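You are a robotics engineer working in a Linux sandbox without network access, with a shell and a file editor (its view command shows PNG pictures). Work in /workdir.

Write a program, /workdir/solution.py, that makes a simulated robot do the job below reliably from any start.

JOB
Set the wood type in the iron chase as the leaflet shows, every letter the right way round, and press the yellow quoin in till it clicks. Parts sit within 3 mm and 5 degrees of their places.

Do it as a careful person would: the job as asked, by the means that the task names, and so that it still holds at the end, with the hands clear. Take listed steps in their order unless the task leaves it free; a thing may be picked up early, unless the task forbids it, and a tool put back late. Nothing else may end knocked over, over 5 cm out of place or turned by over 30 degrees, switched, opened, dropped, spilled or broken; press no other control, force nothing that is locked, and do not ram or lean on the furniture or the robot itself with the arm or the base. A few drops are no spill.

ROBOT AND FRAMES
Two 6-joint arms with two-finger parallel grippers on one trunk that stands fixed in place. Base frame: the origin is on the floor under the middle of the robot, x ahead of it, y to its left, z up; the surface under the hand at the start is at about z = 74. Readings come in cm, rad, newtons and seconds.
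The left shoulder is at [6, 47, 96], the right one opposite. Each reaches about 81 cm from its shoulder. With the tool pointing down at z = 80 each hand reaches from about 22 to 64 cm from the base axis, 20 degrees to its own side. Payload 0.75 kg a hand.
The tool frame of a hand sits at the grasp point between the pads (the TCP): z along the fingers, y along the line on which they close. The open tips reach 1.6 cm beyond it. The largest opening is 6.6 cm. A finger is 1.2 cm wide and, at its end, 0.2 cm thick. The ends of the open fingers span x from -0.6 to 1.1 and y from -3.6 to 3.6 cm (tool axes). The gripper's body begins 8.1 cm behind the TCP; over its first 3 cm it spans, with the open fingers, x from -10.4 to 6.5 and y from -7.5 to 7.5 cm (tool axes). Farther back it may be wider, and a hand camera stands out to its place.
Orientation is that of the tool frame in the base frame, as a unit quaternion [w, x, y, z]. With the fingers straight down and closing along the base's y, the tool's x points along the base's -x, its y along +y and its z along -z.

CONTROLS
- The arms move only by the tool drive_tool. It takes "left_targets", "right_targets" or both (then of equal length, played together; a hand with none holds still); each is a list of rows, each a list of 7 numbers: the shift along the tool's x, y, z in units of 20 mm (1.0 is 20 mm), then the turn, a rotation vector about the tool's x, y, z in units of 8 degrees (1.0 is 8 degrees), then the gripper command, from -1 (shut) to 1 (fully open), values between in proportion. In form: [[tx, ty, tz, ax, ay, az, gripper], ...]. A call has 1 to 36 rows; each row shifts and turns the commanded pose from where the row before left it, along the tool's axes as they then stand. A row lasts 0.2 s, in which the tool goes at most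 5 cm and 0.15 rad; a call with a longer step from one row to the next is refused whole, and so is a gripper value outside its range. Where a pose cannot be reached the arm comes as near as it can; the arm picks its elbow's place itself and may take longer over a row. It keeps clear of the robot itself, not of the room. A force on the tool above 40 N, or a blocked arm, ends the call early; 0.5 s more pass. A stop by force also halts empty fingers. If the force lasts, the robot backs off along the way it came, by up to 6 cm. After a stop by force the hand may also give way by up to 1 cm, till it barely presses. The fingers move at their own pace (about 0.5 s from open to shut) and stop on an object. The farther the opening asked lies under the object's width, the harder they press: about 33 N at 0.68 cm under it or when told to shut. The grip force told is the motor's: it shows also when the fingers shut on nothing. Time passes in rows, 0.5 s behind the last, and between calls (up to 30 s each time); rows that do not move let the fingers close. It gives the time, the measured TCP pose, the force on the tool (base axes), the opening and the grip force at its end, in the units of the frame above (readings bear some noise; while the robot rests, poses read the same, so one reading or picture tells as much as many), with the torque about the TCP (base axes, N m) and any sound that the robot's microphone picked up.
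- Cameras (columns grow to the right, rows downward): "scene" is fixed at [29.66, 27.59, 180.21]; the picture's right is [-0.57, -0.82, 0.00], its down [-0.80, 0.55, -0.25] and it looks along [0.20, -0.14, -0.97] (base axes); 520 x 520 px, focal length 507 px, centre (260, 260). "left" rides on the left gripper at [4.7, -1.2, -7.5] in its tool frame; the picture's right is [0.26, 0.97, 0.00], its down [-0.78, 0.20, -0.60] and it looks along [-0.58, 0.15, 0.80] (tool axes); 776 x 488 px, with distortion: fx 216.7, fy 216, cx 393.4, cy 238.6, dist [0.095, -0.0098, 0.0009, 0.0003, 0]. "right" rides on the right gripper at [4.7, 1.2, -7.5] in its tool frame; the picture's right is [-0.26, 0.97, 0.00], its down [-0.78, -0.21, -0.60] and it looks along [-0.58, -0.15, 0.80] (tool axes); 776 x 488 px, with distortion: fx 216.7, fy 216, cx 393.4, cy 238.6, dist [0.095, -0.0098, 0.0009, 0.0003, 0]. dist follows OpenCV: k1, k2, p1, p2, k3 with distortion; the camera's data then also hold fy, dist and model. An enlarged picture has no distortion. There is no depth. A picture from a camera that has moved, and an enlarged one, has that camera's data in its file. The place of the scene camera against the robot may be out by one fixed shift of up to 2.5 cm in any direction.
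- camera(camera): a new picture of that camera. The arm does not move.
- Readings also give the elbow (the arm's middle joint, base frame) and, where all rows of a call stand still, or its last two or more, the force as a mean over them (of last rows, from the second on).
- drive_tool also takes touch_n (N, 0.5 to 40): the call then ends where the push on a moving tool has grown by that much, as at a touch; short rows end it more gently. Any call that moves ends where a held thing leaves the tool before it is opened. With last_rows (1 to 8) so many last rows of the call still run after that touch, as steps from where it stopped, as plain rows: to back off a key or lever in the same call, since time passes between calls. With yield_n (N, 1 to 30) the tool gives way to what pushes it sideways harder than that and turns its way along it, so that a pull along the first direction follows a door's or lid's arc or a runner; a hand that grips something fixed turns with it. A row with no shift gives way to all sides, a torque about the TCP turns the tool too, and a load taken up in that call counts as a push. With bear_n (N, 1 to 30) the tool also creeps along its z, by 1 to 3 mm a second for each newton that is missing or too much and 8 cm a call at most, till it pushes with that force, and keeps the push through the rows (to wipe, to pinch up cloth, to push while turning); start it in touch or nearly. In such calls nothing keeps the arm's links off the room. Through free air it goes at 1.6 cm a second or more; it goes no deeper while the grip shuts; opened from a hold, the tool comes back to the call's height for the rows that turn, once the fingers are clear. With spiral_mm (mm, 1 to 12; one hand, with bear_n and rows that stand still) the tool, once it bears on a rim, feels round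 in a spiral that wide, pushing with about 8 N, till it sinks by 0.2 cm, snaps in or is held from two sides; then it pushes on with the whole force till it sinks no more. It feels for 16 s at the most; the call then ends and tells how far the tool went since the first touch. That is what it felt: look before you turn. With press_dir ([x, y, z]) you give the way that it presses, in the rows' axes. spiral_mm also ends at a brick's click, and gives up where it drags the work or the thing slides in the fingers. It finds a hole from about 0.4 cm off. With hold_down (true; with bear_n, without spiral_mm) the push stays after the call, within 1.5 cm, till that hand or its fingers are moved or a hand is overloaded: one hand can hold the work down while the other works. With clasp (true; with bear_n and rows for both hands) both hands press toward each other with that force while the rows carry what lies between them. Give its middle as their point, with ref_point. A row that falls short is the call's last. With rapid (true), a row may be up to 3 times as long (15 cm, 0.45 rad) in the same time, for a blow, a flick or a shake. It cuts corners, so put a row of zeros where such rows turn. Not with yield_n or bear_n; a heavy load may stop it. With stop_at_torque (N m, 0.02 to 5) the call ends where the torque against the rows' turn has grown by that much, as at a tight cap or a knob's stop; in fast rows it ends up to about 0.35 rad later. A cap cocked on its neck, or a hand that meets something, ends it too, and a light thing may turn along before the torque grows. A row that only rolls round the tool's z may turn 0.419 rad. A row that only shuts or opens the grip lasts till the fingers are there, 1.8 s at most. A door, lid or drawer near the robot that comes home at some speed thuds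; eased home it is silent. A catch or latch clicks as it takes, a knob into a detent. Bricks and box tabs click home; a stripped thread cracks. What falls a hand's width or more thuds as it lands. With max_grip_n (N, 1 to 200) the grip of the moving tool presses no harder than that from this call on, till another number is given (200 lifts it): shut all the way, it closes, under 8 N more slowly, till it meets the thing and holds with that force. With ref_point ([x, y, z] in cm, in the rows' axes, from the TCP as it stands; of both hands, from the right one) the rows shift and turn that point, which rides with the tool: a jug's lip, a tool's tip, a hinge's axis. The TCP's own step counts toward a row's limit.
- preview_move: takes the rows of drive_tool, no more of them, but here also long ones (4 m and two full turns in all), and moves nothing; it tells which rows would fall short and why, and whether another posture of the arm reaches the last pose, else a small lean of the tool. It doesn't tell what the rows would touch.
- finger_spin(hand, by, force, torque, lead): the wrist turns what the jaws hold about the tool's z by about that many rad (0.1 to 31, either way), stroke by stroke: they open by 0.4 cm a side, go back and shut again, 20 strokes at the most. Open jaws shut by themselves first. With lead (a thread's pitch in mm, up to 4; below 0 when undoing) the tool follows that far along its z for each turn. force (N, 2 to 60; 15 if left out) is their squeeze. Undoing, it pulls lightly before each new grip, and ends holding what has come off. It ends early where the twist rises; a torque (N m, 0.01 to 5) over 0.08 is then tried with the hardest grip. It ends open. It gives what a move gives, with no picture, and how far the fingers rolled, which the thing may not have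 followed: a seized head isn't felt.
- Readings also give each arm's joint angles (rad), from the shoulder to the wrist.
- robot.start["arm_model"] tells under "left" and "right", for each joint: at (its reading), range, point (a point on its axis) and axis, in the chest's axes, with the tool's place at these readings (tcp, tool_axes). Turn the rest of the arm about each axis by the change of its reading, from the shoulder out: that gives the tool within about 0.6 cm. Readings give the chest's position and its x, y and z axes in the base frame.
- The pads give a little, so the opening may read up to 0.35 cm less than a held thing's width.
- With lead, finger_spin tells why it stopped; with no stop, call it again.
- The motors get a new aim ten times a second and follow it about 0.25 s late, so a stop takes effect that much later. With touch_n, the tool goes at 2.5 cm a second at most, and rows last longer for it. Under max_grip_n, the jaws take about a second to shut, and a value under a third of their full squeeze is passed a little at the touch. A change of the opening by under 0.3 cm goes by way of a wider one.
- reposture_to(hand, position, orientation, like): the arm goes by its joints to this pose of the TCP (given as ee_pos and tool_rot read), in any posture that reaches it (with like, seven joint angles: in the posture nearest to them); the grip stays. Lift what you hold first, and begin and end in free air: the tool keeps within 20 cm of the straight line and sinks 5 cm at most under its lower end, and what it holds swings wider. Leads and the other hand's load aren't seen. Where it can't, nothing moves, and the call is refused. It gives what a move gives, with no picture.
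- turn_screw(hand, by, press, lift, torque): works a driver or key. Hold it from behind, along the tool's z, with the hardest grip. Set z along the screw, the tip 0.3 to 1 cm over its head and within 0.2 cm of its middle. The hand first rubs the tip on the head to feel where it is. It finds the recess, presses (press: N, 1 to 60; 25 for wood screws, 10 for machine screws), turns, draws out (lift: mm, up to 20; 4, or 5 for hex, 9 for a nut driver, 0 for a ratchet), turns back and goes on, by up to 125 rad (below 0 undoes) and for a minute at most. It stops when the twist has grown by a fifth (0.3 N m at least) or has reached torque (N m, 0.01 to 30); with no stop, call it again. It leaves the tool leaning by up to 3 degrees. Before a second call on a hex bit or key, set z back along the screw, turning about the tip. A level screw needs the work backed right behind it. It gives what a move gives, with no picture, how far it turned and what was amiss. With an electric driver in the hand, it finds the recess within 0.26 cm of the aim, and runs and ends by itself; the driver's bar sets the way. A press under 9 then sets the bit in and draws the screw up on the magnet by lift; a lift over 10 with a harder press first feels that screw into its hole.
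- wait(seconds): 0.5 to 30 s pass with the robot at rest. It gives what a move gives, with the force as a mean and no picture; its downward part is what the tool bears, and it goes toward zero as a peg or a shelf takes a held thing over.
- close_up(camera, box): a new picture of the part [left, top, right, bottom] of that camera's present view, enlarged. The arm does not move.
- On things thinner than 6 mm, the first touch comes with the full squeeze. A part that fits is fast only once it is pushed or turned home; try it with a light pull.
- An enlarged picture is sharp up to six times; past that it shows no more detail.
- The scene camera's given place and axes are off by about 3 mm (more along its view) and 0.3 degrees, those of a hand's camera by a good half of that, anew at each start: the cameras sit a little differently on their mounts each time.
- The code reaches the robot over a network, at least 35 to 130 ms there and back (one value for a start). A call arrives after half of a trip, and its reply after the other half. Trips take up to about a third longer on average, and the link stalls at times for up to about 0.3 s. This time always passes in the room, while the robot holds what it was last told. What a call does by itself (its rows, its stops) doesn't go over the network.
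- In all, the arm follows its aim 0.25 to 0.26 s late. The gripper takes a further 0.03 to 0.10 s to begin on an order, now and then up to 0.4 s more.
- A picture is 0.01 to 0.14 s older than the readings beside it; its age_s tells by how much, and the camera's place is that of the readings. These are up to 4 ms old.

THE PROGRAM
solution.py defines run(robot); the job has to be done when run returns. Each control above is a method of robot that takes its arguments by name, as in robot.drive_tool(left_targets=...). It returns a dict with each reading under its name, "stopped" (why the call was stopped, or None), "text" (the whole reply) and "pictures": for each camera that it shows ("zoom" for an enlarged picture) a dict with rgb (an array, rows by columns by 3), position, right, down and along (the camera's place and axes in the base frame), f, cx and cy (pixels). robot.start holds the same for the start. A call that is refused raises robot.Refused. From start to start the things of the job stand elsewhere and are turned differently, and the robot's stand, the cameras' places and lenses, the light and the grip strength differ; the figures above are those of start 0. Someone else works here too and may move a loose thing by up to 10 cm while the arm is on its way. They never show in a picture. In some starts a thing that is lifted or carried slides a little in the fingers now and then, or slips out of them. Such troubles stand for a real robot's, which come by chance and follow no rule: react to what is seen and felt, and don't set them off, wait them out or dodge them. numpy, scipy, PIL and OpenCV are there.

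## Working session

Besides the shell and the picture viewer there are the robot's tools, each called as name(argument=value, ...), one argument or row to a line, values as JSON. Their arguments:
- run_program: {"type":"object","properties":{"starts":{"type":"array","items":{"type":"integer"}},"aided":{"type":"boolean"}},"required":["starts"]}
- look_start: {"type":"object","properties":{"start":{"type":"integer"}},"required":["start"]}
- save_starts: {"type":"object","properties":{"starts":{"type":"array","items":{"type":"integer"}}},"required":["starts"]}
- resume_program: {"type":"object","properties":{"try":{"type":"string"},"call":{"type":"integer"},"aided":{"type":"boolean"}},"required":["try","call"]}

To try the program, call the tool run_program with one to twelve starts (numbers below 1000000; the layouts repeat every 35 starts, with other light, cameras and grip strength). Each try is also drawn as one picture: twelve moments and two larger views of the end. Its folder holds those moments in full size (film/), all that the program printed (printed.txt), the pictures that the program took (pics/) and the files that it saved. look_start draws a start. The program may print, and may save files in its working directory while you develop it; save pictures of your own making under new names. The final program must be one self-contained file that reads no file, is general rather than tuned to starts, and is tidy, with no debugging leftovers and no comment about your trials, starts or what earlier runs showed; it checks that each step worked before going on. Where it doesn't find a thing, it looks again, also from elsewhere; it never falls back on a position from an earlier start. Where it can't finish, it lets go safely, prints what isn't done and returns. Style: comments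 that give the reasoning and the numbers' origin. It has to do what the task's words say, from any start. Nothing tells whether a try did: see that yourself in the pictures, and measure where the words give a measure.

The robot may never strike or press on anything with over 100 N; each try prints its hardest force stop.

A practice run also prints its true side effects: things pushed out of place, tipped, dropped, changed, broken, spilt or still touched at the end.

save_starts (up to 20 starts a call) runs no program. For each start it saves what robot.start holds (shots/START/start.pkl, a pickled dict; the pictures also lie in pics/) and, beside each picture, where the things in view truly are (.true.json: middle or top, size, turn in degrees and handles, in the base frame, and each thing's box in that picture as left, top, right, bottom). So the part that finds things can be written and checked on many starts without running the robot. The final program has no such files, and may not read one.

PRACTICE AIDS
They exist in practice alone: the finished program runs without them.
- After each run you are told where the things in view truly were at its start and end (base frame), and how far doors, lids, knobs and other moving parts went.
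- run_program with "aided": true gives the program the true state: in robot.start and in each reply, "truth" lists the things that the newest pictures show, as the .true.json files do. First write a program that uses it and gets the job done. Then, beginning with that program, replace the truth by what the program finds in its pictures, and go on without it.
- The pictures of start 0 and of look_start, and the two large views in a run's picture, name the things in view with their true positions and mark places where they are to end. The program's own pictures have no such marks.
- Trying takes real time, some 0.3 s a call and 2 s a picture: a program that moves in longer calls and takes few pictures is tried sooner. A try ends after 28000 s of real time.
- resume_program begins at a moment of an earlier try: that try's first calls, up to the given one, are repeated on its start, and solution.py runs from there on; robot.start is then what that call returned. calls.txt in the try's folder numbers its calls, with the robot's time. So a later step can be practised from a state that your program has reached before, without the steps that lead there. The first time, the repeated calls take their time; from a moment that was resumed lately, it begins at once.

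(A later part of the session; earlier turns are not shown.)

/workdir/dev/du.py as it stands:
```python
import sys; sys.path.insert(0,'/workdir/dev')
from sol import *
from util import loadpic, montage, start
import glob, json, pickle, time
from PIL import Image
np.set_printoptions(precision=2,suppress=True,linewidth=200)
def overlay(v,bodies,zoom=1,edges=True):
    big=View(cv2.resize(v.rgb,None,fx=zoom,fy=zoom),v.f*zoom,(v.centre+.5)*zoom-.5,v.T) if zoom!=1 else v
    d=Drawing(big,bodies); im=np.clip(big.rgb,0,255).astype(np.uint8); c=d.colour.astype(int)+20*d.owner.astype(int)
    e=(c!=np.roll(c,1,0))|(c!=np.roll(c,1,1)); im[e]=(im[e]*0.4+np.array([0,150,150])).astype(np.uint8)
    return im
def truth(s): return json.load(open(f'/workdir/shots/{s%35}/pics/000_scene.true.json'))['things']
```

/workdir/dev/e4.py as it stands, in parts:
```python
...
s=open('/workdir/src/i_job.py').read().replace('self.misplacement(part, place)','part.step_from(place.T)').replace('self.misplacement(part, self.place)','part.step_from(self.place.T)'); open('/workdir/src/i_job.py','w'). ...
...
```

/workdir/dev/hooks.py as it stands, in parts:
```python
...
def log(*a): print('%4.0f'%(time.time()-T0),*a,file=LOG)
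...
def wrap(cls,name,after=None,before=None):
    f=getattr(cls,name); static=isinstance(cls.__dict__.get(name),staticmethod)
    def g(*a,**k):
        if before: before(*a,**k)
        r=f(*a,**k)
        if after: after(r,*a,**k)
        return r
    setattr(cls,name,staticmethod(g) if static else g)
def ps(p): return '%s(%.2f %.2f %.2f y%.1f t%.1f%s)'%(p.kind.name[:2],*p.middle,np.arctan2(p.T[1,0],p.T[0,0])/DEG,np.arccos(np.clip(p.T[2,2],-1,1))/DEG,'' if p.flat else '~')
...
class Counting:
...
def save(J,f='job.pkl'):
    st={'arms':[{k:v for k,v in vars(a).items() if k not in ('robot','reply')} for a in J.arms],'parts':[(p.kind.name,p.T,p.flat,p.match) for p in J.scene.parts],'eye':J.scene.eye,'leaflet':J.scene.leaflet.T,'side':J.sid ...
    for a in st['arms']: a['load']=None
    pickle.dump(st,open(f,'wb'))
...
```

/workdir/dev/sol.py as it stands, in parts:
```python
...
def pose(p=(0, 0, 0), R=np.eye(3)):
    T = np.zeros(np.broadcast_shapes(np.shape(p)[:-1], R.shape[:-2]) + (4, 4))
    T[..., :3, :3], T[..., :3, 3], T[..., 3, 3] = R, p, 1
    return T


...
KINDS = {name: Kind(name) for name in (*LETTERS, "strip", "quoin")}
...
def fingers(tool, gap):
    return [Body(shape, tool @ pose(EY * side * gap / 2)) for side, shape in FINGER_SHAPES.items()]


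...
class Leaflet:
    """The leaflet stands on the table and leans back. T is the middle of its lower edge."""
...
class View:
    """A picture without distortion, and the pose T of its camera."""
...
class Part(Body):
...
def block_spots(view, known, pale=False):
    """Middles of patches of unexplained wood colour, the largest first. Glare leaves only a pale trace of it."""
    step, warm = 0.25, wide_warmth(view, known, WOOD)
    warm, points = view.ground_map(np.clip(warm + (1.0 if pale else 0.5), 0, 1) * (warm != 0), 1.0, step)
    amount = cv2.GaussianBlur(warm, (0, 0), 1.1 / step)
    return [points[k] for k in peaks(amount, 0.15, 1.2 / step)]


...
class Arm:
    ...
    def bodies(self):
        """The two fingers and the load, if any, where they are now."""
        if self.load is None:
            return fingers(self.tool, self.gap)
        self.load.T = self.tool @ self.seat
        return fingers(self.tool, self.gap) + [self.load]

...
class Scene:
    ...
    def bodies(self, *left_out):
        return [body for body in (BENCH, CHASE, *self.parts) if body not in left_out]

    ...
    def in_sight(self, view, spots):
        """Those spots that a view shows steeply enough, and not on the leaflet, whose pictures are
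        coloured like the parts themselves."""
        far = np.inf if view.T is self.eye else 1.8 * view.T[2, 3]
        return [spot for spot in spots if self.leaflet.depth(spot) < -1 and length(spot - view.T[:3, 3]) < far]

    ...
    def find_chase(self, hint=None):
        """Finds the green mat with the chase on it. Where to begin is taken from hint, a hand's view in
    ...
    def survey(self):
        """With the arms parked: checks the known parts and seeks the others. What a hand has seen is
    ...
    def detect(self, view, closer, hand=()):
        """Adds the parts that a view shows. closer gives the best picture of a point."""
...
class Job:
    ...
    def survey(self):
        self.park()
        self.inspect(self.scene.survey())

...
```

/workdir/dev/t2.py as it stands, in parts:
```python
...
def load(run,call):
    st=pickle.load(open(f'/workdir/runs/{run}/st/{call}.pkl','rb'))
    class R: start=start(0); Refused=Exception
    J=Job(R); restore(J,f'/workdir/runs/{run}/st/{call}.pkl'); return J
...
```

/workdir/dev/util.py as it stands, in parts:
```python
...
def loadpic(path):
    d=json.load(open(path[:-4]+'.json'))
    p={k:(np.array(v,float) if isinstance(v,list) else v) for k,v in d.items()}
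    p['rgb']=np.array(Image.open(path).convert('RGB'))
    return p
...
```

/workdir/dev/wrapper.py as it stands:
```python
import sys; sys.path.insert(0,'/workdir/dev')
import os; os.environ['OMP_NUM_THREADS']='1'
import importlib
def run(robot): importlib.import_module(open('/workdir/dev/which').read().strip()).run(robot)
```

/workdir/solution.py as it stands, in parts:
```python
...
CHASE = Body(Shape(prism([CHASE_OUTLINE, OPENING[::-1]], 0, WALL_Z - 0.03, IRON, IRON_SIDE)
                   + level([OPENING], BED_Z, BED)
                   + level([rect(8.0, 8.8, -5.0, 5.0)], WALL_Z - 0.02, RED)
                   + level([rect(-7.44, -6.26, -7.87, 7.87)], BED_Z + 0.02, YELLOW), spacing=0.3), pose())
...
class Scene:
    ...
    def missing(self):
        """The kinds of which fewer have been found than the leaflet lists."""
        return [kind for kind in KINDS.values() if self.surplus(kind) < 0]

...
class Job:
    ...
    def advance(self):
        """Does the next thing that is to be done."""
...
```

```bash
cd /workdir; sed -n 830,960p solution.py; sed -n 1643,1680p solution.py; sed -n 1770,1790p solution.py; sed -n 1867,1940p solution.py
```

```text
def spins(turns, step, span=360):
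    return np.array([rot(EZ * a * DEG) @ rot(turn) for turn in turns for a in np.arange(0, span, step)])


UPRIGHT = [np.zeros(3)]
ON_SIDE = [EX * np.pi / 2, EX * -np.pi / 2, EY * np.pi / 2, EY * -np.pi / 2, EY * np.pi]
# Blocks that lie on the board's edge lean by up to 30 degrees; the fit makes up for 12.
LEANS = [rot(EZ * a * DEG) @ EX * 21 * DEG for a in range(0, 360, 45)]


def match_block(view, spot, known, kinds, turns, leans):
    """The part of these kinds that best explains the picture near a spot."""
    scale, size, slide = 7, 7.2, 11     # pixels to the cm, window in cm, and pixels searched each way
    window, wide = view.window(spot, scale, size), view.window(spot, scale, size + 2 * slide / scale)
    warm = warmth(wide, known)
    patches = np.lib.stride_tricks.sliding_window_view(warm, window.rgb.shape[:2])
    patches = patches.reshape(-1, window.width ** 2)
    guesses = []
    for kind in kinds:
        upright = spins(turns, 10, 360 / kind.fold if turns is UPRIGHT else 360)
        poses = pose(spot, np.concatenate([rot(lean) @ upright for lean in leans]))
        scores = stencils(window, kind, poses).reshape(len(poses), -1) @ patches.T
        for k in np.argsort(-scores.max(1))[:1 if turns is UPRIGHT else 8]:
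            down, right = (np.array(divmod(scores[k].argmax(), 2 * slide + 1)) - slide) / scale
            guesses.append((scores[k].max(), kind, shifted(poses[k], window.T[:3, :3] @ (right, down, 0))))
    guesses.sort(key=lambda guess: -guess[0])
    close = view.window(spot, 18, 12)
    warm, parts = warmth(close, known), []
    for score, kind, T in guesses[:3 if turns is UPRIGHT else 10]:
        if score > max(0.7 * guesses[0][0], 0.7 * scale ** 2):
            part = Part(kind, T)
            part.match = refine(close, part, known, (6, 4, 3))
            gain, part.purity = coverage(close, warm, part)
            part.score = gain * part.match
            if not shows_ink(close, part, known):
                parts.append(part)
    return max(parts, key=lambda part: part.score, default=None)


def match_bar(view, T, kind, known):
    """The strip or quoin that best explains the picture near a rough pose."""
    close = view.window(T[:3, 3], 18, 24)
    warm, parts = warmth(close, known, kind.colour, 150), []
    for roll in (0, 90, -90, 180) if kind.marks else (0, 90):
        part = Part(kind, T @ pose(R=rot(EY * roll * DEG)))
        part.match = refine(close, part, known, (14, 8, 4, 3))
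        gain, part.purity = coverage(close, warm, part)
        part.score = gain * part.match
        parts.append(part)
    return max(parts, key=lambda part: part.score)


def best_match(image, points, angles, patches):
    """Slides and turns a pattern of weighted rectangles over a ground map. Returns for each cell the
    best score, from -1 to 1 times the map's values, and the angle that gave it."""
    step = points[1, 0, 0] - points[0, 0, 0]
    n = int(max(length(np.array(outline)).max() for outline, _ in patches) / step) + 1
    best, which = np.full(image.shape, -np.inf), np.zeros(image.shape)
    for angle in angles:
        kernel = np.zeros((2 * n + 1, 2 * n + 1), np.float32)
        for outline, weight in patches:
            fill(kernel, [(np.array(outline) @ rot(EZ * angle)[:2, :2].T)[:, ::-1] / step + n], weight)
        score = cv2.filter2D(np.float32(image), -1, kernel / np.abs(kernel).sum(), borderType=cv2.BORDER_CONSTANT)
        best, which = np.maximum(score, best), np.where(score > best, angle, which)
    return best, which


def best_pose(image, points, angles, patches):
    best, which = best_match(image, points, angles, patches)
    cell = np.unravel_index(best.argmax(), best.shape)
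    return pose(points[cell], rot(EZ * which[cell]))


def green_map(view):
    return view.ground_map(np.clip((np.median(view.hue[..., 0]) - view.hue[..., 0]) / 0.2, 0, 1), 0, 0.5)


def find_mat(view):
    """The rough pose of the world: a green rectangle with a gap in it."""
    return best_pose(*green_map(view), np.arange(-45, 46, 3) * DEG,
                     [(rect(*np.add(BOARD, (-3, 3, -3, 3))), -1), (rect(*BOARD), 1), (CHASE_OUTLINE, -2)])


def find_gap(view):
    """The rough pose of the chase on the mat."""
    green, points = green_map(view)
    on_mat = (points[..., 0] > BOARD[0]) & (points[..., 0] < BOARD[1]) & (np.abs(points[..., 1]) < BOARD[3])
    return best_pose((green - 0.5) * on_mat, points, np.arange(-44, 45, 2) * DEG,
                     [(1.2 * np.array(CHASE_OUTLINE), 1), (CHASE_OUTLINE, -1)])


def find_leaflet(view):
    """Behind the board, the leaflet's lower edge is a line along which the picture turns brighter."""
    light, points = view.ground_map(view.hue[..., 2], TABLE_Z, 0.25)
    ahead, behind = np.roll(light, 2, 0), np.roll(light, -2, 0)
    rise = np.clip((behind - ahead) / 0.05, 0, 1) * (ahead > 0) * (points[..., 0] > BOARD[1] + 2)
    return Leaflet(best_pose(rise, points, np.arange(-30, 31) * DEG, [(centred((0.5, Leaflet.WIDTH)), 1)]))


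def wide_warmth(view, known, colour):
    """For a view of much of the table, in which the light changes over some 12 cm."""
    return warmth(view, known, colour, min(round(12 * view.f / view.T[2, 3]), 200))


def bar_spots(view, known, kind):
    """Rough poses of long bars of a kind's colour, the likeliest first."""
    step = 0.25
    warm, points = view.ground_map(wide_warmth(view, known, kind.colour), 0.6, step)
    # A bar is warm all along and has cold ground on both sides, unlike a chain of blocks.
    patches = [(centred((width, 2 * kind.half[1])), weight) for width, weight in ((5.0, -0.3), (2.8, 0), (1.5, 1))]
    best, which = best_match(warm, points, np.arange(0, 180, 3) * DEG, patches)
    return [pose(points[k], rot(EZ * which[k])) for k in peaks(best, 0.4, 3 / step)[:6]]


def block_spots(view, known, pale=False):
    """Middles of patches of unexplained wood colour, the largest first. Glare leaves only a pale trace of it."""
    step, warm = 0.25, wide_warmth(view, known, WOOD)
    warm, points = view.ground_map(np.clip(warm + (1.0 if pale else 0.5), 0, 1) * (warm != 0), 1.0, step)
    amount = cv2.GaussianBlur(warm, (0, 0), 1.1 / step)
    return [points[k] for k in peaks(amount, 0.15, 1.2 / step)]


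def peaks(image, least, radius):
    highest = cv2.dilate(image, np.ones((2 * int(radius) + 1,) * 2, np.uint8))
    return sorted(zip(*np.nonzero((image >= highest) & (image > least))), key=lambda k: -image[k])


# ======================================================================================
# The arm's geometry, worked out from robot.start["arm_model"]. The joints are: heading,
class Relief:
    """The height of everything on the table. The hand comes and goes vertically, so it is clear
    all the way if it is above this at its lowest."""
    CELL, CORNER = 0.1, np.array([-45.0, -80.0])
    MARGINS = ((1, 0.0), (4, 0.08), (7, 0.2))       # cells sideways and cm upward
    COSTS = np.array([np.inf, 3.0, 0.8, 0.0])       # by the number of margins kept

    def __init__(self, parts, leaflet):
        heights = np.full((900, 1600), TABLE_Z, np.float32)
        pieces = [(rect(*BOARD), 0)] + [(outline @ CHASE.T[:2, :2].T + CHASE.T[:2, 3], top)
                                        for outline, top in ((CHASE_OUTLINE, WALL_Z), (OPENING, BED_Z))]
        boxes = [apply(part.T, middle + SIGNS * half) for part in parts for middle, half in part.kind.boxes]
        pieces += sorted(((box[:, :2], box[:, 2].max()) for box in boxes), key=lambda piece: piece[1])
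        for outline, top in pieces:
            fill(heights, [cv2.convexHull(np.float32((outline - self.CORNER) / self.CELL)[:, ::-1].copy())], float(top))
        self.maps = [cv2.dilate(heights, cv2.getStructuringElement(cv2.MORPH_ELLIPSE, (2 * n + 1,) * 2)) + up
                     for n, up in self.MARGINS]
        self.leaflet = leaflet

    def cells(self, points):
        rows, columns = (((points[..., k] - self.CORNER[k]) / self.CELL + 0.5).astype(np.int32) for k in (0, 1))
        return np.clip(rows, 0, 899) * 1600 + np.clip(columns, 0, 1599)

    def heights(self, points, margin):
        return self.maps[margin].take(self.cells(points))

    def cost(self, points):
        """For each of a stack of outlines."""
        depth = np.full(len(points), -np.inf)
        near = self.leaflet.depth(points[:, 0]) > -20
        depth[near] = self.leaflet.depth(points[near]).max(-1)
        cells = self.cells(points)
        return self.COSTS[sum((points[..., 2] > heights.take(cells)).all(-1) & (depth < -0.3 - 0.5 * k)
                              for k, heights in enumerate(self.maps))]


class Holds:
    """Ways to hold a part: the tool's poses in its frame, the widths held, and their costs."""

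def resting_places(kind, relief, faces, in_chase):
    """Poses in which a part could be put down in the open, with any of these faces up."""
    spots = [(x, y, ground(x, y)) for x in np.arange(-17.5, 9, 1.5) for y in np.arange(-28.5, 29, 1.5)]
    spots = np.array([spot for spot in spots if spot[2] == 0 or in_chase and spot[2] == BED_Z])
    spots = spots[np.argsort(length(spots - (-12, 0, 0)), kind="stable")]
    outline = np.array([(x, y, 0) for x in (-1, 0, 1) for y in np.linspace(-1, 1, 15 if kind.long else 3)])
    outline = outline * (kind.half + 0.3 if kind.long else max(kind.half))
    poses = []
    for spin in rot(np.outer(np.arange(0, 360 / (2 if kind.name == "strip" else 1), 30) * DEG, EZ)):
        heights = relief.heights(spots[:, None] + outline @ spin.T, 2)
        free = spots[np.abs(heights - spots[:, 2:] - Relief.MARGINS[2][1]).max(1) < 0.05]
        for _ in range(24 if len(faces) == 1 else 10):
            if len(free):
                for R in spin @ faces:
                    poses.append(pose(free[0] + EZ * (LET_GO - (kind.corners @ R.T)[:, 2].min()), R))
                free = free[length(free - free[0]) > (5 if len(faces) == 1 else 9)]
    return np.array(poses).reshape(-1, 4, 4)


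class Berth:

class Route:
    """The cheapest chain of grasps that takes a part to a place or, with none, just out of the way."""

    def __init__(self, arms, part, relief, berth=None):
        self.arms, self.part, self.relief, self.berth = arms, part, relief, berth
        self.central, self.holds = HOLDS[part.kind]
        self.rests = self.to_come = None
        self.onward = np.full((len(arms), len(self.holds.T)), np.inf)      # what is left to pay with each hold
        if berth:
            self.onward = np.array([berth.best_ways(arm, self.holds.T, self.holds.widths)[0] for arm in arms])
        if not berth or self.cheapest(self.holds, self.onward)[0] > self.onward.min() + REGRASP + 0.5:
            self.add_rests()

    def add_rests(self):
        faces = rot(UPRIGHT + (ON_SIDE[:4] if not (self.part.upright or self.part.kind.long) else []))
        self.rests = resting_places(self.part.kind, self.relief, faces, self.berth is not None)
        self.to_come = np.zeros(0)
        if not len(self.rests):
            return
        tools, onward = self.rests[:, None] @ self.central.T, self.onward[:, :len(self.central.T)]
        costs = np.array([handling(arm, tools, self.central.widths, self.relief) for arm in self.arms])
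        detour = 0.03 * (length(self.rests[:, :3, 3] - self.part.middle) + length(self.rests[:, :3, 3]))
        for _ in range(3):
            if self.berth:
                self.to_come = detour + REGRASP + (costs + onward[:, None] + self.central.costs).min((0, 2))
            else:
                by_chase = beyond_opening(self.rests[:, :3, 3]) < 8
                self.to_come = detour + 4 * (1 - self.rests[:, 2, 2]) + 4 * by_chase
            np.minimum(onward, (costs + self.to_come[:, None]).min(1), out=onward)

    def cheapest(self, holds, onward):
        costs = np.array([handling(arm, self.part.T @ holds.T, holds.widths, self.relief) + 0.5 * arm.parked
                          for arm in self.arms]) + holds.costs + onward
        for T in self.part.failed:
            costs += REGRASP * ((holds.T[:, :3, :3] * T[:3, :3]).sum((1, 2)) > 1 + 2 * np.cos(16 * DEG))
        which, k = np.unravel_index(costs.argmin(), costs.shape)
        return costs.min(), self.arms[which], holds.T[k], holds.widths[k]

    def grasp(self):
        """The cost, arm, hold and width of the best grasp on the part as it lies now."""
        best = self.cheapest(self.holds, self.onward)
        if best[0] > 4 * REGRASP:
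            awkward = self.cheapest(awkward_holds(self.part), self.onward.min() + 3 * REGRASP)
            best = min(best, awkward, key=lambda grasp: grasp[0])
        return best

    def way_down(self, arm, firm):
        """The best way to put down what an arm holds, as it is seen to hold it, or None.
        Only a firm hold will do for the berth."""
        tool, width, best = inv(arm.seat)[None], np.array([arm.gap + PAD_GIVE]), (np.inf, None)
        if self.berth and firm:
            cost, which = self.berth.best_ways(arm, tool, width)
            best = (cost[0], self.berth.ways[which[0]]) if np.isfinite(cost[0]) else best
        if self.rests is None and best[0] > 2 * REGRASP:
            self.add_rests()
        # A part that hangs badly in the fingers is let go aslant, and falls flat from there.
        for tilts in (UPRIGHT, LEANS, 2 * np.array(LEANS)) if self.rests is not None and len(self.rests) else ():
            for tilt in tilts if tilts is UPRIGHT or best[1] is None else ():
                rests = pose(self.rests[:, :3, 3], rot(tilt) @ self.rests[:, :3, :3])
                rise = self.part.kind.bottom(self.rests) - self.part.kind.bottom(rests)
                rests = shifted(rests, np.outer(rise, EZ))
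                costs = handling(arm, rests @ tool, width, self.relief) + self.to_come + rise
                if costs.min() < best[0]:
                    best = (costs.min(), [(rests[costs.argmin()], NO_FORCE)])
        return best[1]

# ======================================================================================
# The job. Each round looks for the first place of the leaflet that isn't filled as it
# should be and does one thing about it, so whatever goes wrong is made good in turn.
# ======================================================================================

ROUNDS = 90     # three times what 19 parts and some calibrating, regrasping and pushing need
SHOVE = 1.7     # N: enough to slide a row and its strip, too little to slide the chase
```

```bash
cd /workdir; cp solution.py dev/final_037.py; cat dev/cfg.json; cat > dev/x5.py <<'E'
from hooks import *
import x2
def ident(r,view,spot,known,kinds):
    log('   ident',spot,len(kinds),None if r is None else '%s m%.2f p%.2f s%.2f'%(ps(r),r.match,r.purity,r.score))
_id=Scene.identify
def id2(view,spot,known,kinds):
    r=_id(view,spot,known,kinds); ident(r,view,spot,known,kinds); return r
Scene.identify=staticmethod(id2)
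D=[0]
def before_detect(S,view,closer,hand=()):
    if hand:
        D[0]+=1; os.makedirs('det',exist_ok=True)
        pickle.dump(dict(rgb=view.rgb,f=view.f,centre=view.centre,T=view.T,parts=[(p.kind.name,p.T,p.flat,p.match) for p in S.parts],hand=[h.T for h in hand],leaflet=S.leaflet.T,chase=CHASE.T),open('det/%03d.pkl'%D[0],'wb'))
wrap(Scene,'detect',lambda r,S,*a:log('  detect',D[0],'missing',[k.name for k in S.missing()]),before_detect)
def run(robot):
    job=Job(sol_robot:=Counting(robot))
    for _ in range(4): job.advance()
    log('END',*map(ps,job.scene.parts))
E
echo x5 > dev/which; cp dev/wrapper.py solution.py
```

```text
{"n":90,"drop":[],"drops":0}
```

run_program(
  starts=[232],
)

```text
start 232: the program ran to its end; ended at 239 s after 93 calls; force stops 0; side effects: none; picture: runs/038_start232/film.png
truly, at the start (base frame, cm): letter m block middle [54.8, -25.4, 76.1], turned -17.0 degrees; letter e block middle [49.6, -21.6, 76.1], turned 179.0 degrees; letter r block middle [61.4, 5.8, 75.6], turned -13.0 degrees; letter r block middle [37.6, -21.8, 76.1], turned -91.0 degrees; letter y block middle [65.4, 30.8, 75.2], turned -46.0 degrees; spacing strip middle [31.2, 32.7, 75.5], turned 73.0 degrees; star ornament middle [37.5, -10.5, 76.1], turned -82.0 degrees; letter a block middle [57.4, -16.8, 76.1], turned -12.0 degrees; letter n block middle [45.0, -7.7, 76.1], turned 28.0 degrees; letter d block middle [46.7, 45.2, 75.2], turned -158.0 degrees; star ornament middle [53.3, 31.8, 76.1], turned 79.0 degrees; spacing strip middle [31.0, -22.6, 75.5], turned -105.0 degrees; letter b block middle [47.5, 39.5, 75.6], turned -51.0 degrees; letter r block middle [52.2, -10.6, 76.1], turned 79.0 degrees; letter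 i block middle [39.7, 29.2, 76.1], turned 51.0 degrees; letter g block middle [40.3, 36.4, 76.1], turned -140.0 degrees
truly, at the end (base frame, cm): letter m block middle [54.8, -25.4, 76.1], turned -17.0 degrees; letter e block middle [49.6, -21.6, 76.1], turned 179.0 degrees; letter r block middle [61.4, 5.8, 75.6], turned -13.0 degrees; letter r block middle [37.6, -21.8, 76.1], turned -91.0 degrees; letter y block middle [65.4, 30.8, 75.2], turned -46.0 degrees; spacing strip middle [31.2, 32.7, 75.5], turned 73.0 degrees; star ornament middle [37.5, -10.5, 76.1], turned -82.0 degrees; letter a block middle [57.4, -16.8, 76.1], turned -12.0 degrees; letter n block middle [45.0, -7.7, 76.1], turned 28.0 degrees; letter d block middle [46.7, 45.2, 75.2], turned -158.0 degrees; star ornament middle [53.3, 31.8, 76.1], turned 79.0 degrees; spacing strip middle [31.0, -22.6, 75.5], turned -105.0 degrees; letter b block middle [47.5, 39.5, 75.6], turned -51.0 degrees; letter r block middle [52.2, -10.6, 76.1], turned 79.0 degrees; letter i block middle [39.7, 29.2, 76.1], turned 51.0 degrees; letter g block middle [40.3, 36.4, 76.1], turned -140.0 degrees
```

```bash
cd /workdir; cp dev/final_037.py solution.py; grep -v "^ *[0-9]* fingers\|slide" runs/038_start232/log.txt | cut -c1-260 | head -150
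```

```text
   6 chase (array([50.03,  6.67, 74.9 ]), array([0.  , 0.  , 0.06])) (np.float64(0.5762925598991173), 793, np.float64(0.6787463271302644), 1021)
  10    ident [-1.75 38.75  1.  ] 13 D(-1.23 39.82 0.10 y-67.7 t0.0) m0.80 p0.92 s7.21
  10    ident [16.75 24.5   1.  ] 13 Y(17.51 25.41 0.10 y43.8 t0.0) m0.83 p0.93 s8.09
  10    ident [ 5.25 26.    1.  ] 13 *(5.35 26.41 1.00 y78.9 t0.0) m0.99 p0.88 s10.24
  12    ident [  7.  -30.5   1. ] 13 M(6.85 -30.92 1.00 y72.9 t0.0) m0.80 p0.95 s7.91
  12    ident [13.   -0.25  1.  ] 13 R(13.38 0.29 0.56 y76.7 t19.9~) m0.87 p0.93 s8.19
  13    ident [  4.25 -16.25   1.  ] 13 R(4.25 -16.08 1.00 y168.4 t0.0) m0.76 p0.92 s6.79
  13    ident [-1.  33.5  1. ] 13 B(-0.50 33.95 0.64 y37.8 t14.8~) m0.90 p0.81 s6.57
  13    ident [-8.25 23.75  1.  ] 13 I(-8.29 23.79 1.00 y140.7 t0.0) m0.84 p0.88 s5.59
  14    ident [13.   16.75  1.  ] 13 T(13.06 16.92 0.66 y38.5 t16.2~) m0.79 p0.91 s5.37
  15    ident [  8.75 -22.5    1.  ] 13 A(9.46 -22.30 1.00 y78.1 t0.0) m0.80 p0.88 s7.56
  16    ident [-19.    -6.25   1.  ] 13 I(-19.26 -6.72 1.48 y84.2 t163.0~) m0.80 p0.97 s5.35
  17    ident [  1.75 -27.75   1.  ] 13 E(1.65 -27.10 1.00 y-90.9 t0.0) m0.65 p0.72 s4.19
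  18    ident [-17.  27.   1.] 13 I(-17.26 25.96 1.37 y-106.9 t166.9~) m0.55 p0.98 s3.19
  19    ident [-7.25 32.25  1.  ] 13 G(-7.70 31.01 1.00 y-50.1 t0.0) m0.77 p0.85 s5.49
  19    ident [ -2.   -12.25   1.  ] 13 None
  20    ident [-15.    33.25   1.  ] 13 M(-16.36 29.57 2.13 y-168.8 t78.3~) m0.43 p0.60 s2.79
  20    ident [  9.25 -15.75   1.  ] 13 H(10.46 -14.98 1.00 y50.9 t0.0) m0.89 p0.85 s5.93
  21    ident [-8.25 29.5   1.  ] 13 None
  22    ident [-19.    -6.25   1.  ] 3 R(-19.32 -6.69 0.99 y84.9 t99.9~) m0.48 p0.39 s1.89
  22    ident [ -2.25 -12.25   1.  ] 3 None
  23    ident [-17.  27.   1.] 3 R(-17.54 26.10 1.75 y-106.9 t77.3~) m0.50 p0.70 s2.99
  23    ident [-15.    33.25   1.  ] 2 N(-16.08 30.99 1.60 y-110.4 t90.0) m0.41 p0.33 s0.91
  23    ident [-20.75  24.25   1.  ] 2 None
  23    ident [-20.75  29.25   1.  ] 2 None
  23    ident [ 9.5 -3.   1. ] 2 None
  24   detect 0 missing ['N', '*', 'strip', 'quoin']
  24 survey 14 missing ['N', '*', 'strip', 'quoin'] D:80/0 Y:82/0 *:99/0 M:79/0 R:86/0 R:75/0 B:90/0 I:84/0 T:79/0 A:79/0 E:64/0 G:76/0 H:88/0 R:49/0
  24   poses D(-1.23 39.82 0.10 y-67.7 t0.0) Y(17.51 25.41 0.10 y43.8 t0.0) *(5.35 26.41 1.00 y78.9 t0.0) M(6.85 -30.92 1.00 y72.9 t0.0) R(13.38 0.29 0.56 y76.7 t19.9~) R(4.25 -16.08 1.00 y168.4 t0.0) B(-0.50 33.95 0.64 y37.8 t14.8~) I(-8.29 23.79 1.00 y140.7 
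  24 > inspect [] #12
  24 > calibrate right #12
  33 look 1 r ok 0.64/239 0.95/705 ch [0.01 0.02 0.02] corr 3.09 3.47
  38 look 2 r ok 0.45/177 0.71/732 ch [ 0.02  0.02 -0.  ] corr 0.21 0.88
  41 look 3 r ok 0.81/424 0.99/678 ch [ 0.    0.01 -0.  ] corr 0.16 0.15
  46 look 4 r ok 0.76/344 0.91/309 ch [0.01 0.03 0.04] corr 0.25 0.07
  49 look 5 r ok 0.73/303 0.93/519 ch [0.01 0.02 0.04] corr 0.10 0.03
  54 look 6 r ok 0.75/256 1.00/355 ch [-0.    0.01  0.03] corr 0.03 0.04
  54 > calibrate left #28
  63 look 7 l ok 0.93/281 0.95/900 ch [-0.    0.01  0.05] corr 1.64 2.69
  70 look 8 l ok 0.87/294 0.99/687 ch [-0.01  0.02  0.05] corr 0.19 0.24
  74 look 9 l ok 0.92/393 0.83/307 ch [-0.   -0.    0.04] corr 0.23 0.21
  77 look 10 l ok 0.85/177 0.93/383 ch [-0.    0.01  0.  ] corr 0.13 0.17
  83 look 11 l ok 0.92/274 0.99/358 ch [0.   0.01 0.01] corr 0.05 0.03
  85 look 12 l ok 0.99/129 0.99/689 ch [-0.    0.01  0.01] corr 0.02 0.03
  85 > search  #46
  89 look 13 l ok 0.79/324 0.90/652 ch [0.   0.01 0.03] corr 0.08 0.06
  92    ident [ -3.5  -12.75   1.  ] 13 N(-2.94 -13.20 1.00 y118.0 t0.0) m0.69 p0.89 s6.52
  92    ident [-15.75 -22.5    1.  ] 13 I(-15.58 -21.23 1.69 y60.4 t24.3~) m0.48 p0.65 s2.38
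  93    ident [-15.75 -22.5    1.  ] 1 *(-14.92 -21.61 1.80 y54.8 t29.9~) m0.29 p0.47 s1.21
  93   detect 1 missing ['*', 'strip']
  96 look 14 l ok 0.95/185 0.93/357 ch [0.02 0.03 0.07] corr 0.04 0.02
  97   detect 2 missing ['*', 'strip']
  99 look 15 l ok 0.91/298 0.00/0 ch [0.02 0.03 0.07] corr 0.03 0.09
 101    ident [-16.  30.   1.] 13 I(-16.26 29.90 1.43 y-106.2 t171.6~) m0.83 p0.89 s4.35
 102    ident [-15.    33.25   1.  ] 13 M(-15.42 32.01 1.39 y114.0 t101.4~) m0.52 p0.61 s3.07
 103    ident [-18.25  22.     1.  ] 13 I(-19.68 21.44 0.80 y-16.3 t90.0) m0.54 p0.98 s4.00
 104    ident [-16.  30.   1.] 1 *(-16.78 30.30 1.70 y-107.6 t90.0) m0.31 p0.25 s0.68
 104    ident [-15.    33.25   1.  ] 1 *(-15.96 31.60 1.70 y-146.6 t90.0) m0.09 p0.40 s0.28
 105    ident [-18.25  22.     1.  ] 1 *(-19.82 22.90 1.70 y152.5 t90.0) m0.28 p0.68 s1.75
 105   detect 3 missing ['*', 'strip']
 108 look 16 l ok 0.89/496 0.00/0 ch [0.02 0.03 0.07] corr 0.01 0.02
 110    ident [-18.5  22.    1. ] 13 I(-19.11 21.38 1.38 y-108.0 t169.8~) m0.65 p0.82 s3.60
 111    ident [-16.  30.   1.] 13 I(-16.42 29.96 1.43 y74.6 t167.4~) m0.78 p0.82 s3.46
 111    ident [-18.5  22.    1. ] 1 *(-19.07 21.87 1.13 y-128.3 t93.7~) m0.15 p0.47 s0.64
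 112    ident [-16.  30.   1.] 1 *(-17.28 30.17 2.03 y76.8 t95.5~) m0.41 p0.28 s0.82
 112    ident [-26.    21.25   1.  ] 1 None
 112   detect 4 missing ['*', 'strip']
 118 look 17 l ok 0.95/186 0.94/673 ch [0.01 0.03 0.04] corr 0.01 0.03
 119   detect 5 missing ['*', 'strip']
 121 look 18 l ok 0.97/195 0.94/555 ch [0.01 0.01 0.03] corr 0.01 0.03
 122   detect 6 missing ['*', 'strip']
 127 look 19 r NO 0.90/29 0.00/0 ch [0.01 0.01 0.03] corr 0.00 0.00
 129    ident [-18.75 -35.     1.  ] 13 M(-18.05 -32.92 1.62 y-106.2 t86.4~) m0.44 p0.86 s3.61
 130    ident [-18.75 -35.     1.  ] 1 *(-17.95 -32.77 0.80 y73.6 t90.0) m0.20 p0.81 s1.34
 130   detect 7 missing ['*', 'strip']
 133 look 20 r ok 0.78/271 0.00/0 ch [0.01 0.01 0.03] corr 0.05 0.07
 135    ident [-11.   -27.75   1.  ] 13 R(-10.40 -27.31 1.00 y-0.7 t0.0) m0.77 p0.96 s4.16
 136    ident [-12.5  -16.25   1.  ] 13 M(-11.11 -14.51 1.96 y167.6 t143.8~) m0.89 p0.85 s2.38
 136    ident [-12.5  -16.25   1.  ] 1 *(-11.18 -14.69 1.95 y80.5 t33.7~) m0.68 p0.86 s1.55
 136   detect 8 missing ['strip']
 139 look 21 r ok 0.81/372 0.98/156 ch [0.   0.02 0.04] corr 0.01 0.04
 140   detect 9 missing ['strip']
 142 look 22 r ok 0.91/250 0.89/748 ch [-0.    0.02  0.06] corr 0.02 0.04
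 143   detect 10 missing ['strip']
 146 look 23 r ok 0.73/484 0.95/235 ch [0.   0.02 0.07] corr 0.06 0.19
 147   detect 11 missing []
 156   detect 11 missing []
 156 survey 19 missing [] D:80/87 Y:82/84 *:99/98 M:79/78 R:86/81 R:75/74 B:90/84 I:84/83 T:79/84 A:79/77 E:64/64 G:76/76 H:88/88 qu:91/26 N:69/44 st:97/1 R:76/0 *:67/0 st:97/62
 156   poses D(-1.22 39.76 0.10 y-67.4 t0.0) Y(17.51 25.41 0.10 y43.8 t0.0) *(5.35 26.41 1.00 y78.9 t0.0) M(6.85 -30.92 1.00 y72.9 t0.0) R(13.35 0.28 0.56 y76.5 t20.3~) R(4.23 -16.13 1.00 y168.4 t0.0) B(-0.51 33.95 0.61 y37.6 t14.7~) I(-8.30 23.75 1.00 y140.9 
 156 > inspect ['quoin', 'strip', 'R', '*'] #81
 160 look 24 l ok 0.92/368 0.81/223 ch [ 0.02  0.02 -0.02] corr 0.04 0.03 qu(-17.78 -0.18 0.55 y170.8 t0.0) 0.95
 167 look 25 r ok 0.98/180 0.00/0 ch [ 0.02  0.02 -0.02] corr 0.02 0.04 st(-17.00 -28.09 0.57 y165.2 t0.0) 1.00
 168 look 26 r ok 0.94/234 0.00/0 ch [ 0.02  0.02 -0.02] corr 0.01 0.02 R(-10.41 -27.30 1.00 y-1.2 t0.0) 0.81
 171    ident [-10.56 -15.93   1.75] 13 *(-10.48 -16.00 1.00 y7.9 t0.0) m0.88 p0.97 s8.68
 171 REREAD *(-10.56 -15.93 1.75 y98.4 t49.9~) 0.4217687074829932 -> *(-10.46 -15.97 1.07 y8.2 t0.7~) 0.9022556390977443
 171 look 27 r ok 0.92/333 1.00/24 ch [ 0.03  0.02 -0.01] corr 0.02 0.02 *(-10.48 -16.00 1.00 y8.0 t0.0) 0.90
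 171 END D(-1.22 39.76 0.10 y-67.4 t0.0) Y(17.51 25.41 0.10 y43.8 t0.0) *(5.35 26.41 1.00 y78.9 t0.0) M(6.84 -30.92 1.00 y72.7 t0.0) R(13.35 0.28 0.56 y76.5 t20.3~) R(4.21 -16.12 1.00 y168.5 t0.0) B(-0.51 33.95 0.61 y37.6 t14.7~) I(-8.30 23.75 1.00 y140.9 t0.0
```

```bash
cd /workdir/dev; cat > z2.py <<'E'
from fake import *
d='/workdir/runs/037_start232'
class R(Fake):
    def __init__(s,l): s.l=list(l)
    def camera(s,camera): return {'pictures':{'scene':loadpic(d+'/pics/'+s.l.pop(0)+'_scene.png')}}
    def close_up(s,camera,box): return {'pictures':{'zoom':loadpic(d+'/pics/'+s.l.pop(0)+'_zoom.png')}}
S=Scene(R('006 007 008 009 010 011 012 013'.split())); S.find_chase(); S.survey()
for p in S.parts: print(ps(p),'%.2f %.2f'%(p.match,p.purity))
print(S.leads)
E
python3 z2.py 2>&1 | cut -c1-200; cat > z3.py <<'E'
from hooks import *
for f in sorted(glob.glob(sys.argv[1]+'/det/*.pkl')):
    d=pickle.load(open(f,'rb')); S=Scene(None); CHASE.T=d['chase']; S.leaflet=Leaflet(d['leaflet'])
    for k,T,fl,m in d['parts']: p=Part(KINDS[k],T); p.flat=fl; p.match=m; S.parts.append(p)
    v=View(d['rgb'],d['f'],d['centre'],d['T']); hand=fingers(pose(),6.6)
    for h,T in zip(hand,d['hand']): h.T=T
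    t=time.time()
    for pale in (False,True): print(f[-7:],pale,[tuple(np.round(s[:2],1).tolist()) for s in S.in_sight(v,block_spots(v,S.bodies()+hand,pale))],'%.2f'%(time.time()-t))
E
python3 z3.py ../runs/038_start232
```

```text
   1 chase (array([50.03,  6.68, 74.9 ]), array([0.  , 0.  , 0.06])) (np.float64(0.5741206030150754), 796, np.float64(0.6797257590597453), 1021)
  13 survey 15 missing ['*', 'strip', 'quoin'] D:80/0 Y:82/0 *:99/0 R:79/0 M:79/0 B:91/0 R:76/0 I:82/0 A:80/0 T:79/0 E:62/0 G:76/0 H:87/0 R:50/0 N:58/0
  13   poses D(-1.23 39.82 0.10 y-67.8 t0.0) Y(17.51 25.41 0.10 y43.8 t0.0) *(5.35 26.41 1.00 y78.9 t0.0) R(13.38 0.27 0.57 y76.3 t19.7~) M(6.86 -30.92 1.00 y72.9 t0.0) B(-0.50 33.95 0.64 y37.8 t14.7~
D(-1.23 39.82 0.10 y-67.8 t0.0) 0.81 0.92
Y(17.51 25.41 0.10 y43.8 t0.0) 0.83 0.92
*(5.35 26.41 1.00 y78.9 t0.0) 0.99 0.88
R(13.38 0.27 0.57 y76.3 t19.7~) 0.80 0.94
M(6.86 -30.92 1.00 y72.9 t0.0) 0.80 0.92
B(-0.50 33.95 0.64 y37.8 t14.7~) 0.92 0.81
R(4.25 -16.08 1.00 y168.5 t0.0) 0.77 0.91
I(-8.29 23.79 1.00 y140.7 t0.0) 0.83 0.88
A(9.46 -22.30 1.00 y78.1 t0.0) 0.80 0.88
T(13.06 16.92 0.66 y38.5 t16.2~) 0.80 0.91
E(1.65 -27.11 1.00 y-91.1 t0.0) 0.63 0.74
G(-7.70 31.01 1.00 y-50.2 t0.0) 0.76 0.85
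H(10.47 -14.98 1.00 y50.9 t0.0) 0.88 0.84
R(-17.59 25.98 1.79 y73.6 t77.4~) 0.50 0.71
N(-16.32 30.37 2.02 y75.4 t81.3~) 0.58 0.46
[array([-19.  ,  -6.25,   1.  ]), array([ -2.25, -12.25,   1.  ]), array([-20.75,  23.75,   1.  ]), array([-20.75,  29.25,   1.  ])]
001.pkl False [(-3.5, -12.8), (-15.8, -22.5), (-18.8, -5.0), (-17.2, 5.0)] 0.11
001.pkl True [(-3.5, -13.0), (-15.8, -22.5), (-18.8, -5.0), (-17.2, 5.0)] 0.21
002.pkl False [] 0.10
002.pkl True [] 0.20
003.pkl False [(-16.0, 30.0), (-15.0, 33.2), (-18.2, 22.0)] 0.10
003.pkl True [(-16.0, 30.0), (-15.0, 33.2), (-18.2, 22.0), (0.5, 34.0)] 0.19
004.pkl False [(-18.5, 22.0), (-16.0, 30.0)] 0.10
004.pkl True [(-18.5, 22.0), (-16.0, 30.0), (-26.0, 21.2)] 0.19
005.pkl False [] 0.09
005.pkl True [] 0.19
006.pkl False [] 0.10
006.pkl True [] 0.19
007.pkl False [(-18.8, -35.0)] 0.09
007.pkl True [(-18.8, -35.0)] 0.18
008.pkl False [(-17.0, -27.8), (-18.5, -33.8), (-11.0, -27.8), (-12.5, -16.2)] 0.09
008.pkl True [(-17.0, -28.0), (-18.5, -33.8), (-11.0, -27.8), (-12.5, -16.2)] 0.18
009.pkl False [(-11.0, -17.5)] 0.10
009.pkl True [(-10.8, -17.5)] 0.19
010.pkl False [] 0.10
010.pkl True [] 0.20
011.pkl False [(-18.5, 21.8), (-17.0, 26.8)] 0.10
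011.pkl True [(-16.8, 27.5), (-18.8, 21.2), (-17.8, 24.2)] 0.19
```

```bash
cd /workdir/dev; cat > z4.py <<'E'
from x5 import *
for f in sys.argv[1:]:
    d=pickle.load(open(f,'rb')); S=Scene(None); CHASE.T=d['chase']; S.leaflet=Leaflet(d['leaflet'])
    for k,T,fl,m in d['parts']:
        p=Part(KINDS[k],T); p.flat=fl; p.match=m
        if not(k=='*' and T[1,3]<0): S.parts.append(p)
    v=View(d['rgb'],d['f'],d['centre'],d['T']); hand=fingers(pose(),6.6)
    for h,T in zip(hand,d['hand']): h.T=T
    os.chdir('/tmp'); S.detect(v,lambda a,b:v,hand); os.chdir('/workdir/dev')
    Image.fromarray(overlay(v,S.bodies()+hand)).save('/tmp/c%s.png'%f[-7:-4])
E
python3 z4.py ../runs/038_start232/det/008.pkl ../runs/038_start232/det/009.pkl; python3 - <<'E'
from PIL import Image
fs=['/tmp/c008.png','/tmp/c009.png','/workdir/runs/037_start232/pics/085_zoom.png','/workdir/runs/037_start232/pics/087_zoom.png']
ims=[Image.open(f).convert('RGB') for f in fs]; w,h=ims[0].size
o=Image.new('RGB',(2*w,2*h))
for k,i in enumerate(ims): o.paste(i,(w*(k%2),h*(k//2)))
o.save('/tmp/b.png'); print(w,h)
E
```

```text
   2    ident [-11.   -27.75   1.  ] 13 R(-10.40 -27.31 1.00 y-0.7 t0.0) m0.77 p0.96 s4.16
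   3    ident [-12.5  -16.25   1.  ] 13 M(-11.11 -14.51 1.96 y167.6 t143.8~) m0.89 p0.85 s2.38
   4    ident [-12.5  -16.25   1.  ] 1 *(-11.18 -14.69 1.95 y80.5 t33.7~) m0.68 p0.86 s1.55
   4   detect 1 missing ['strip']
   5    ident [-11.25 -16.     1.  ] 13 *(-10.49 -16.00 1.00 y8.2 t0.0) m0.97 p0.95 s10.26
   5   detect 2 missing ['strip']
776 487
```

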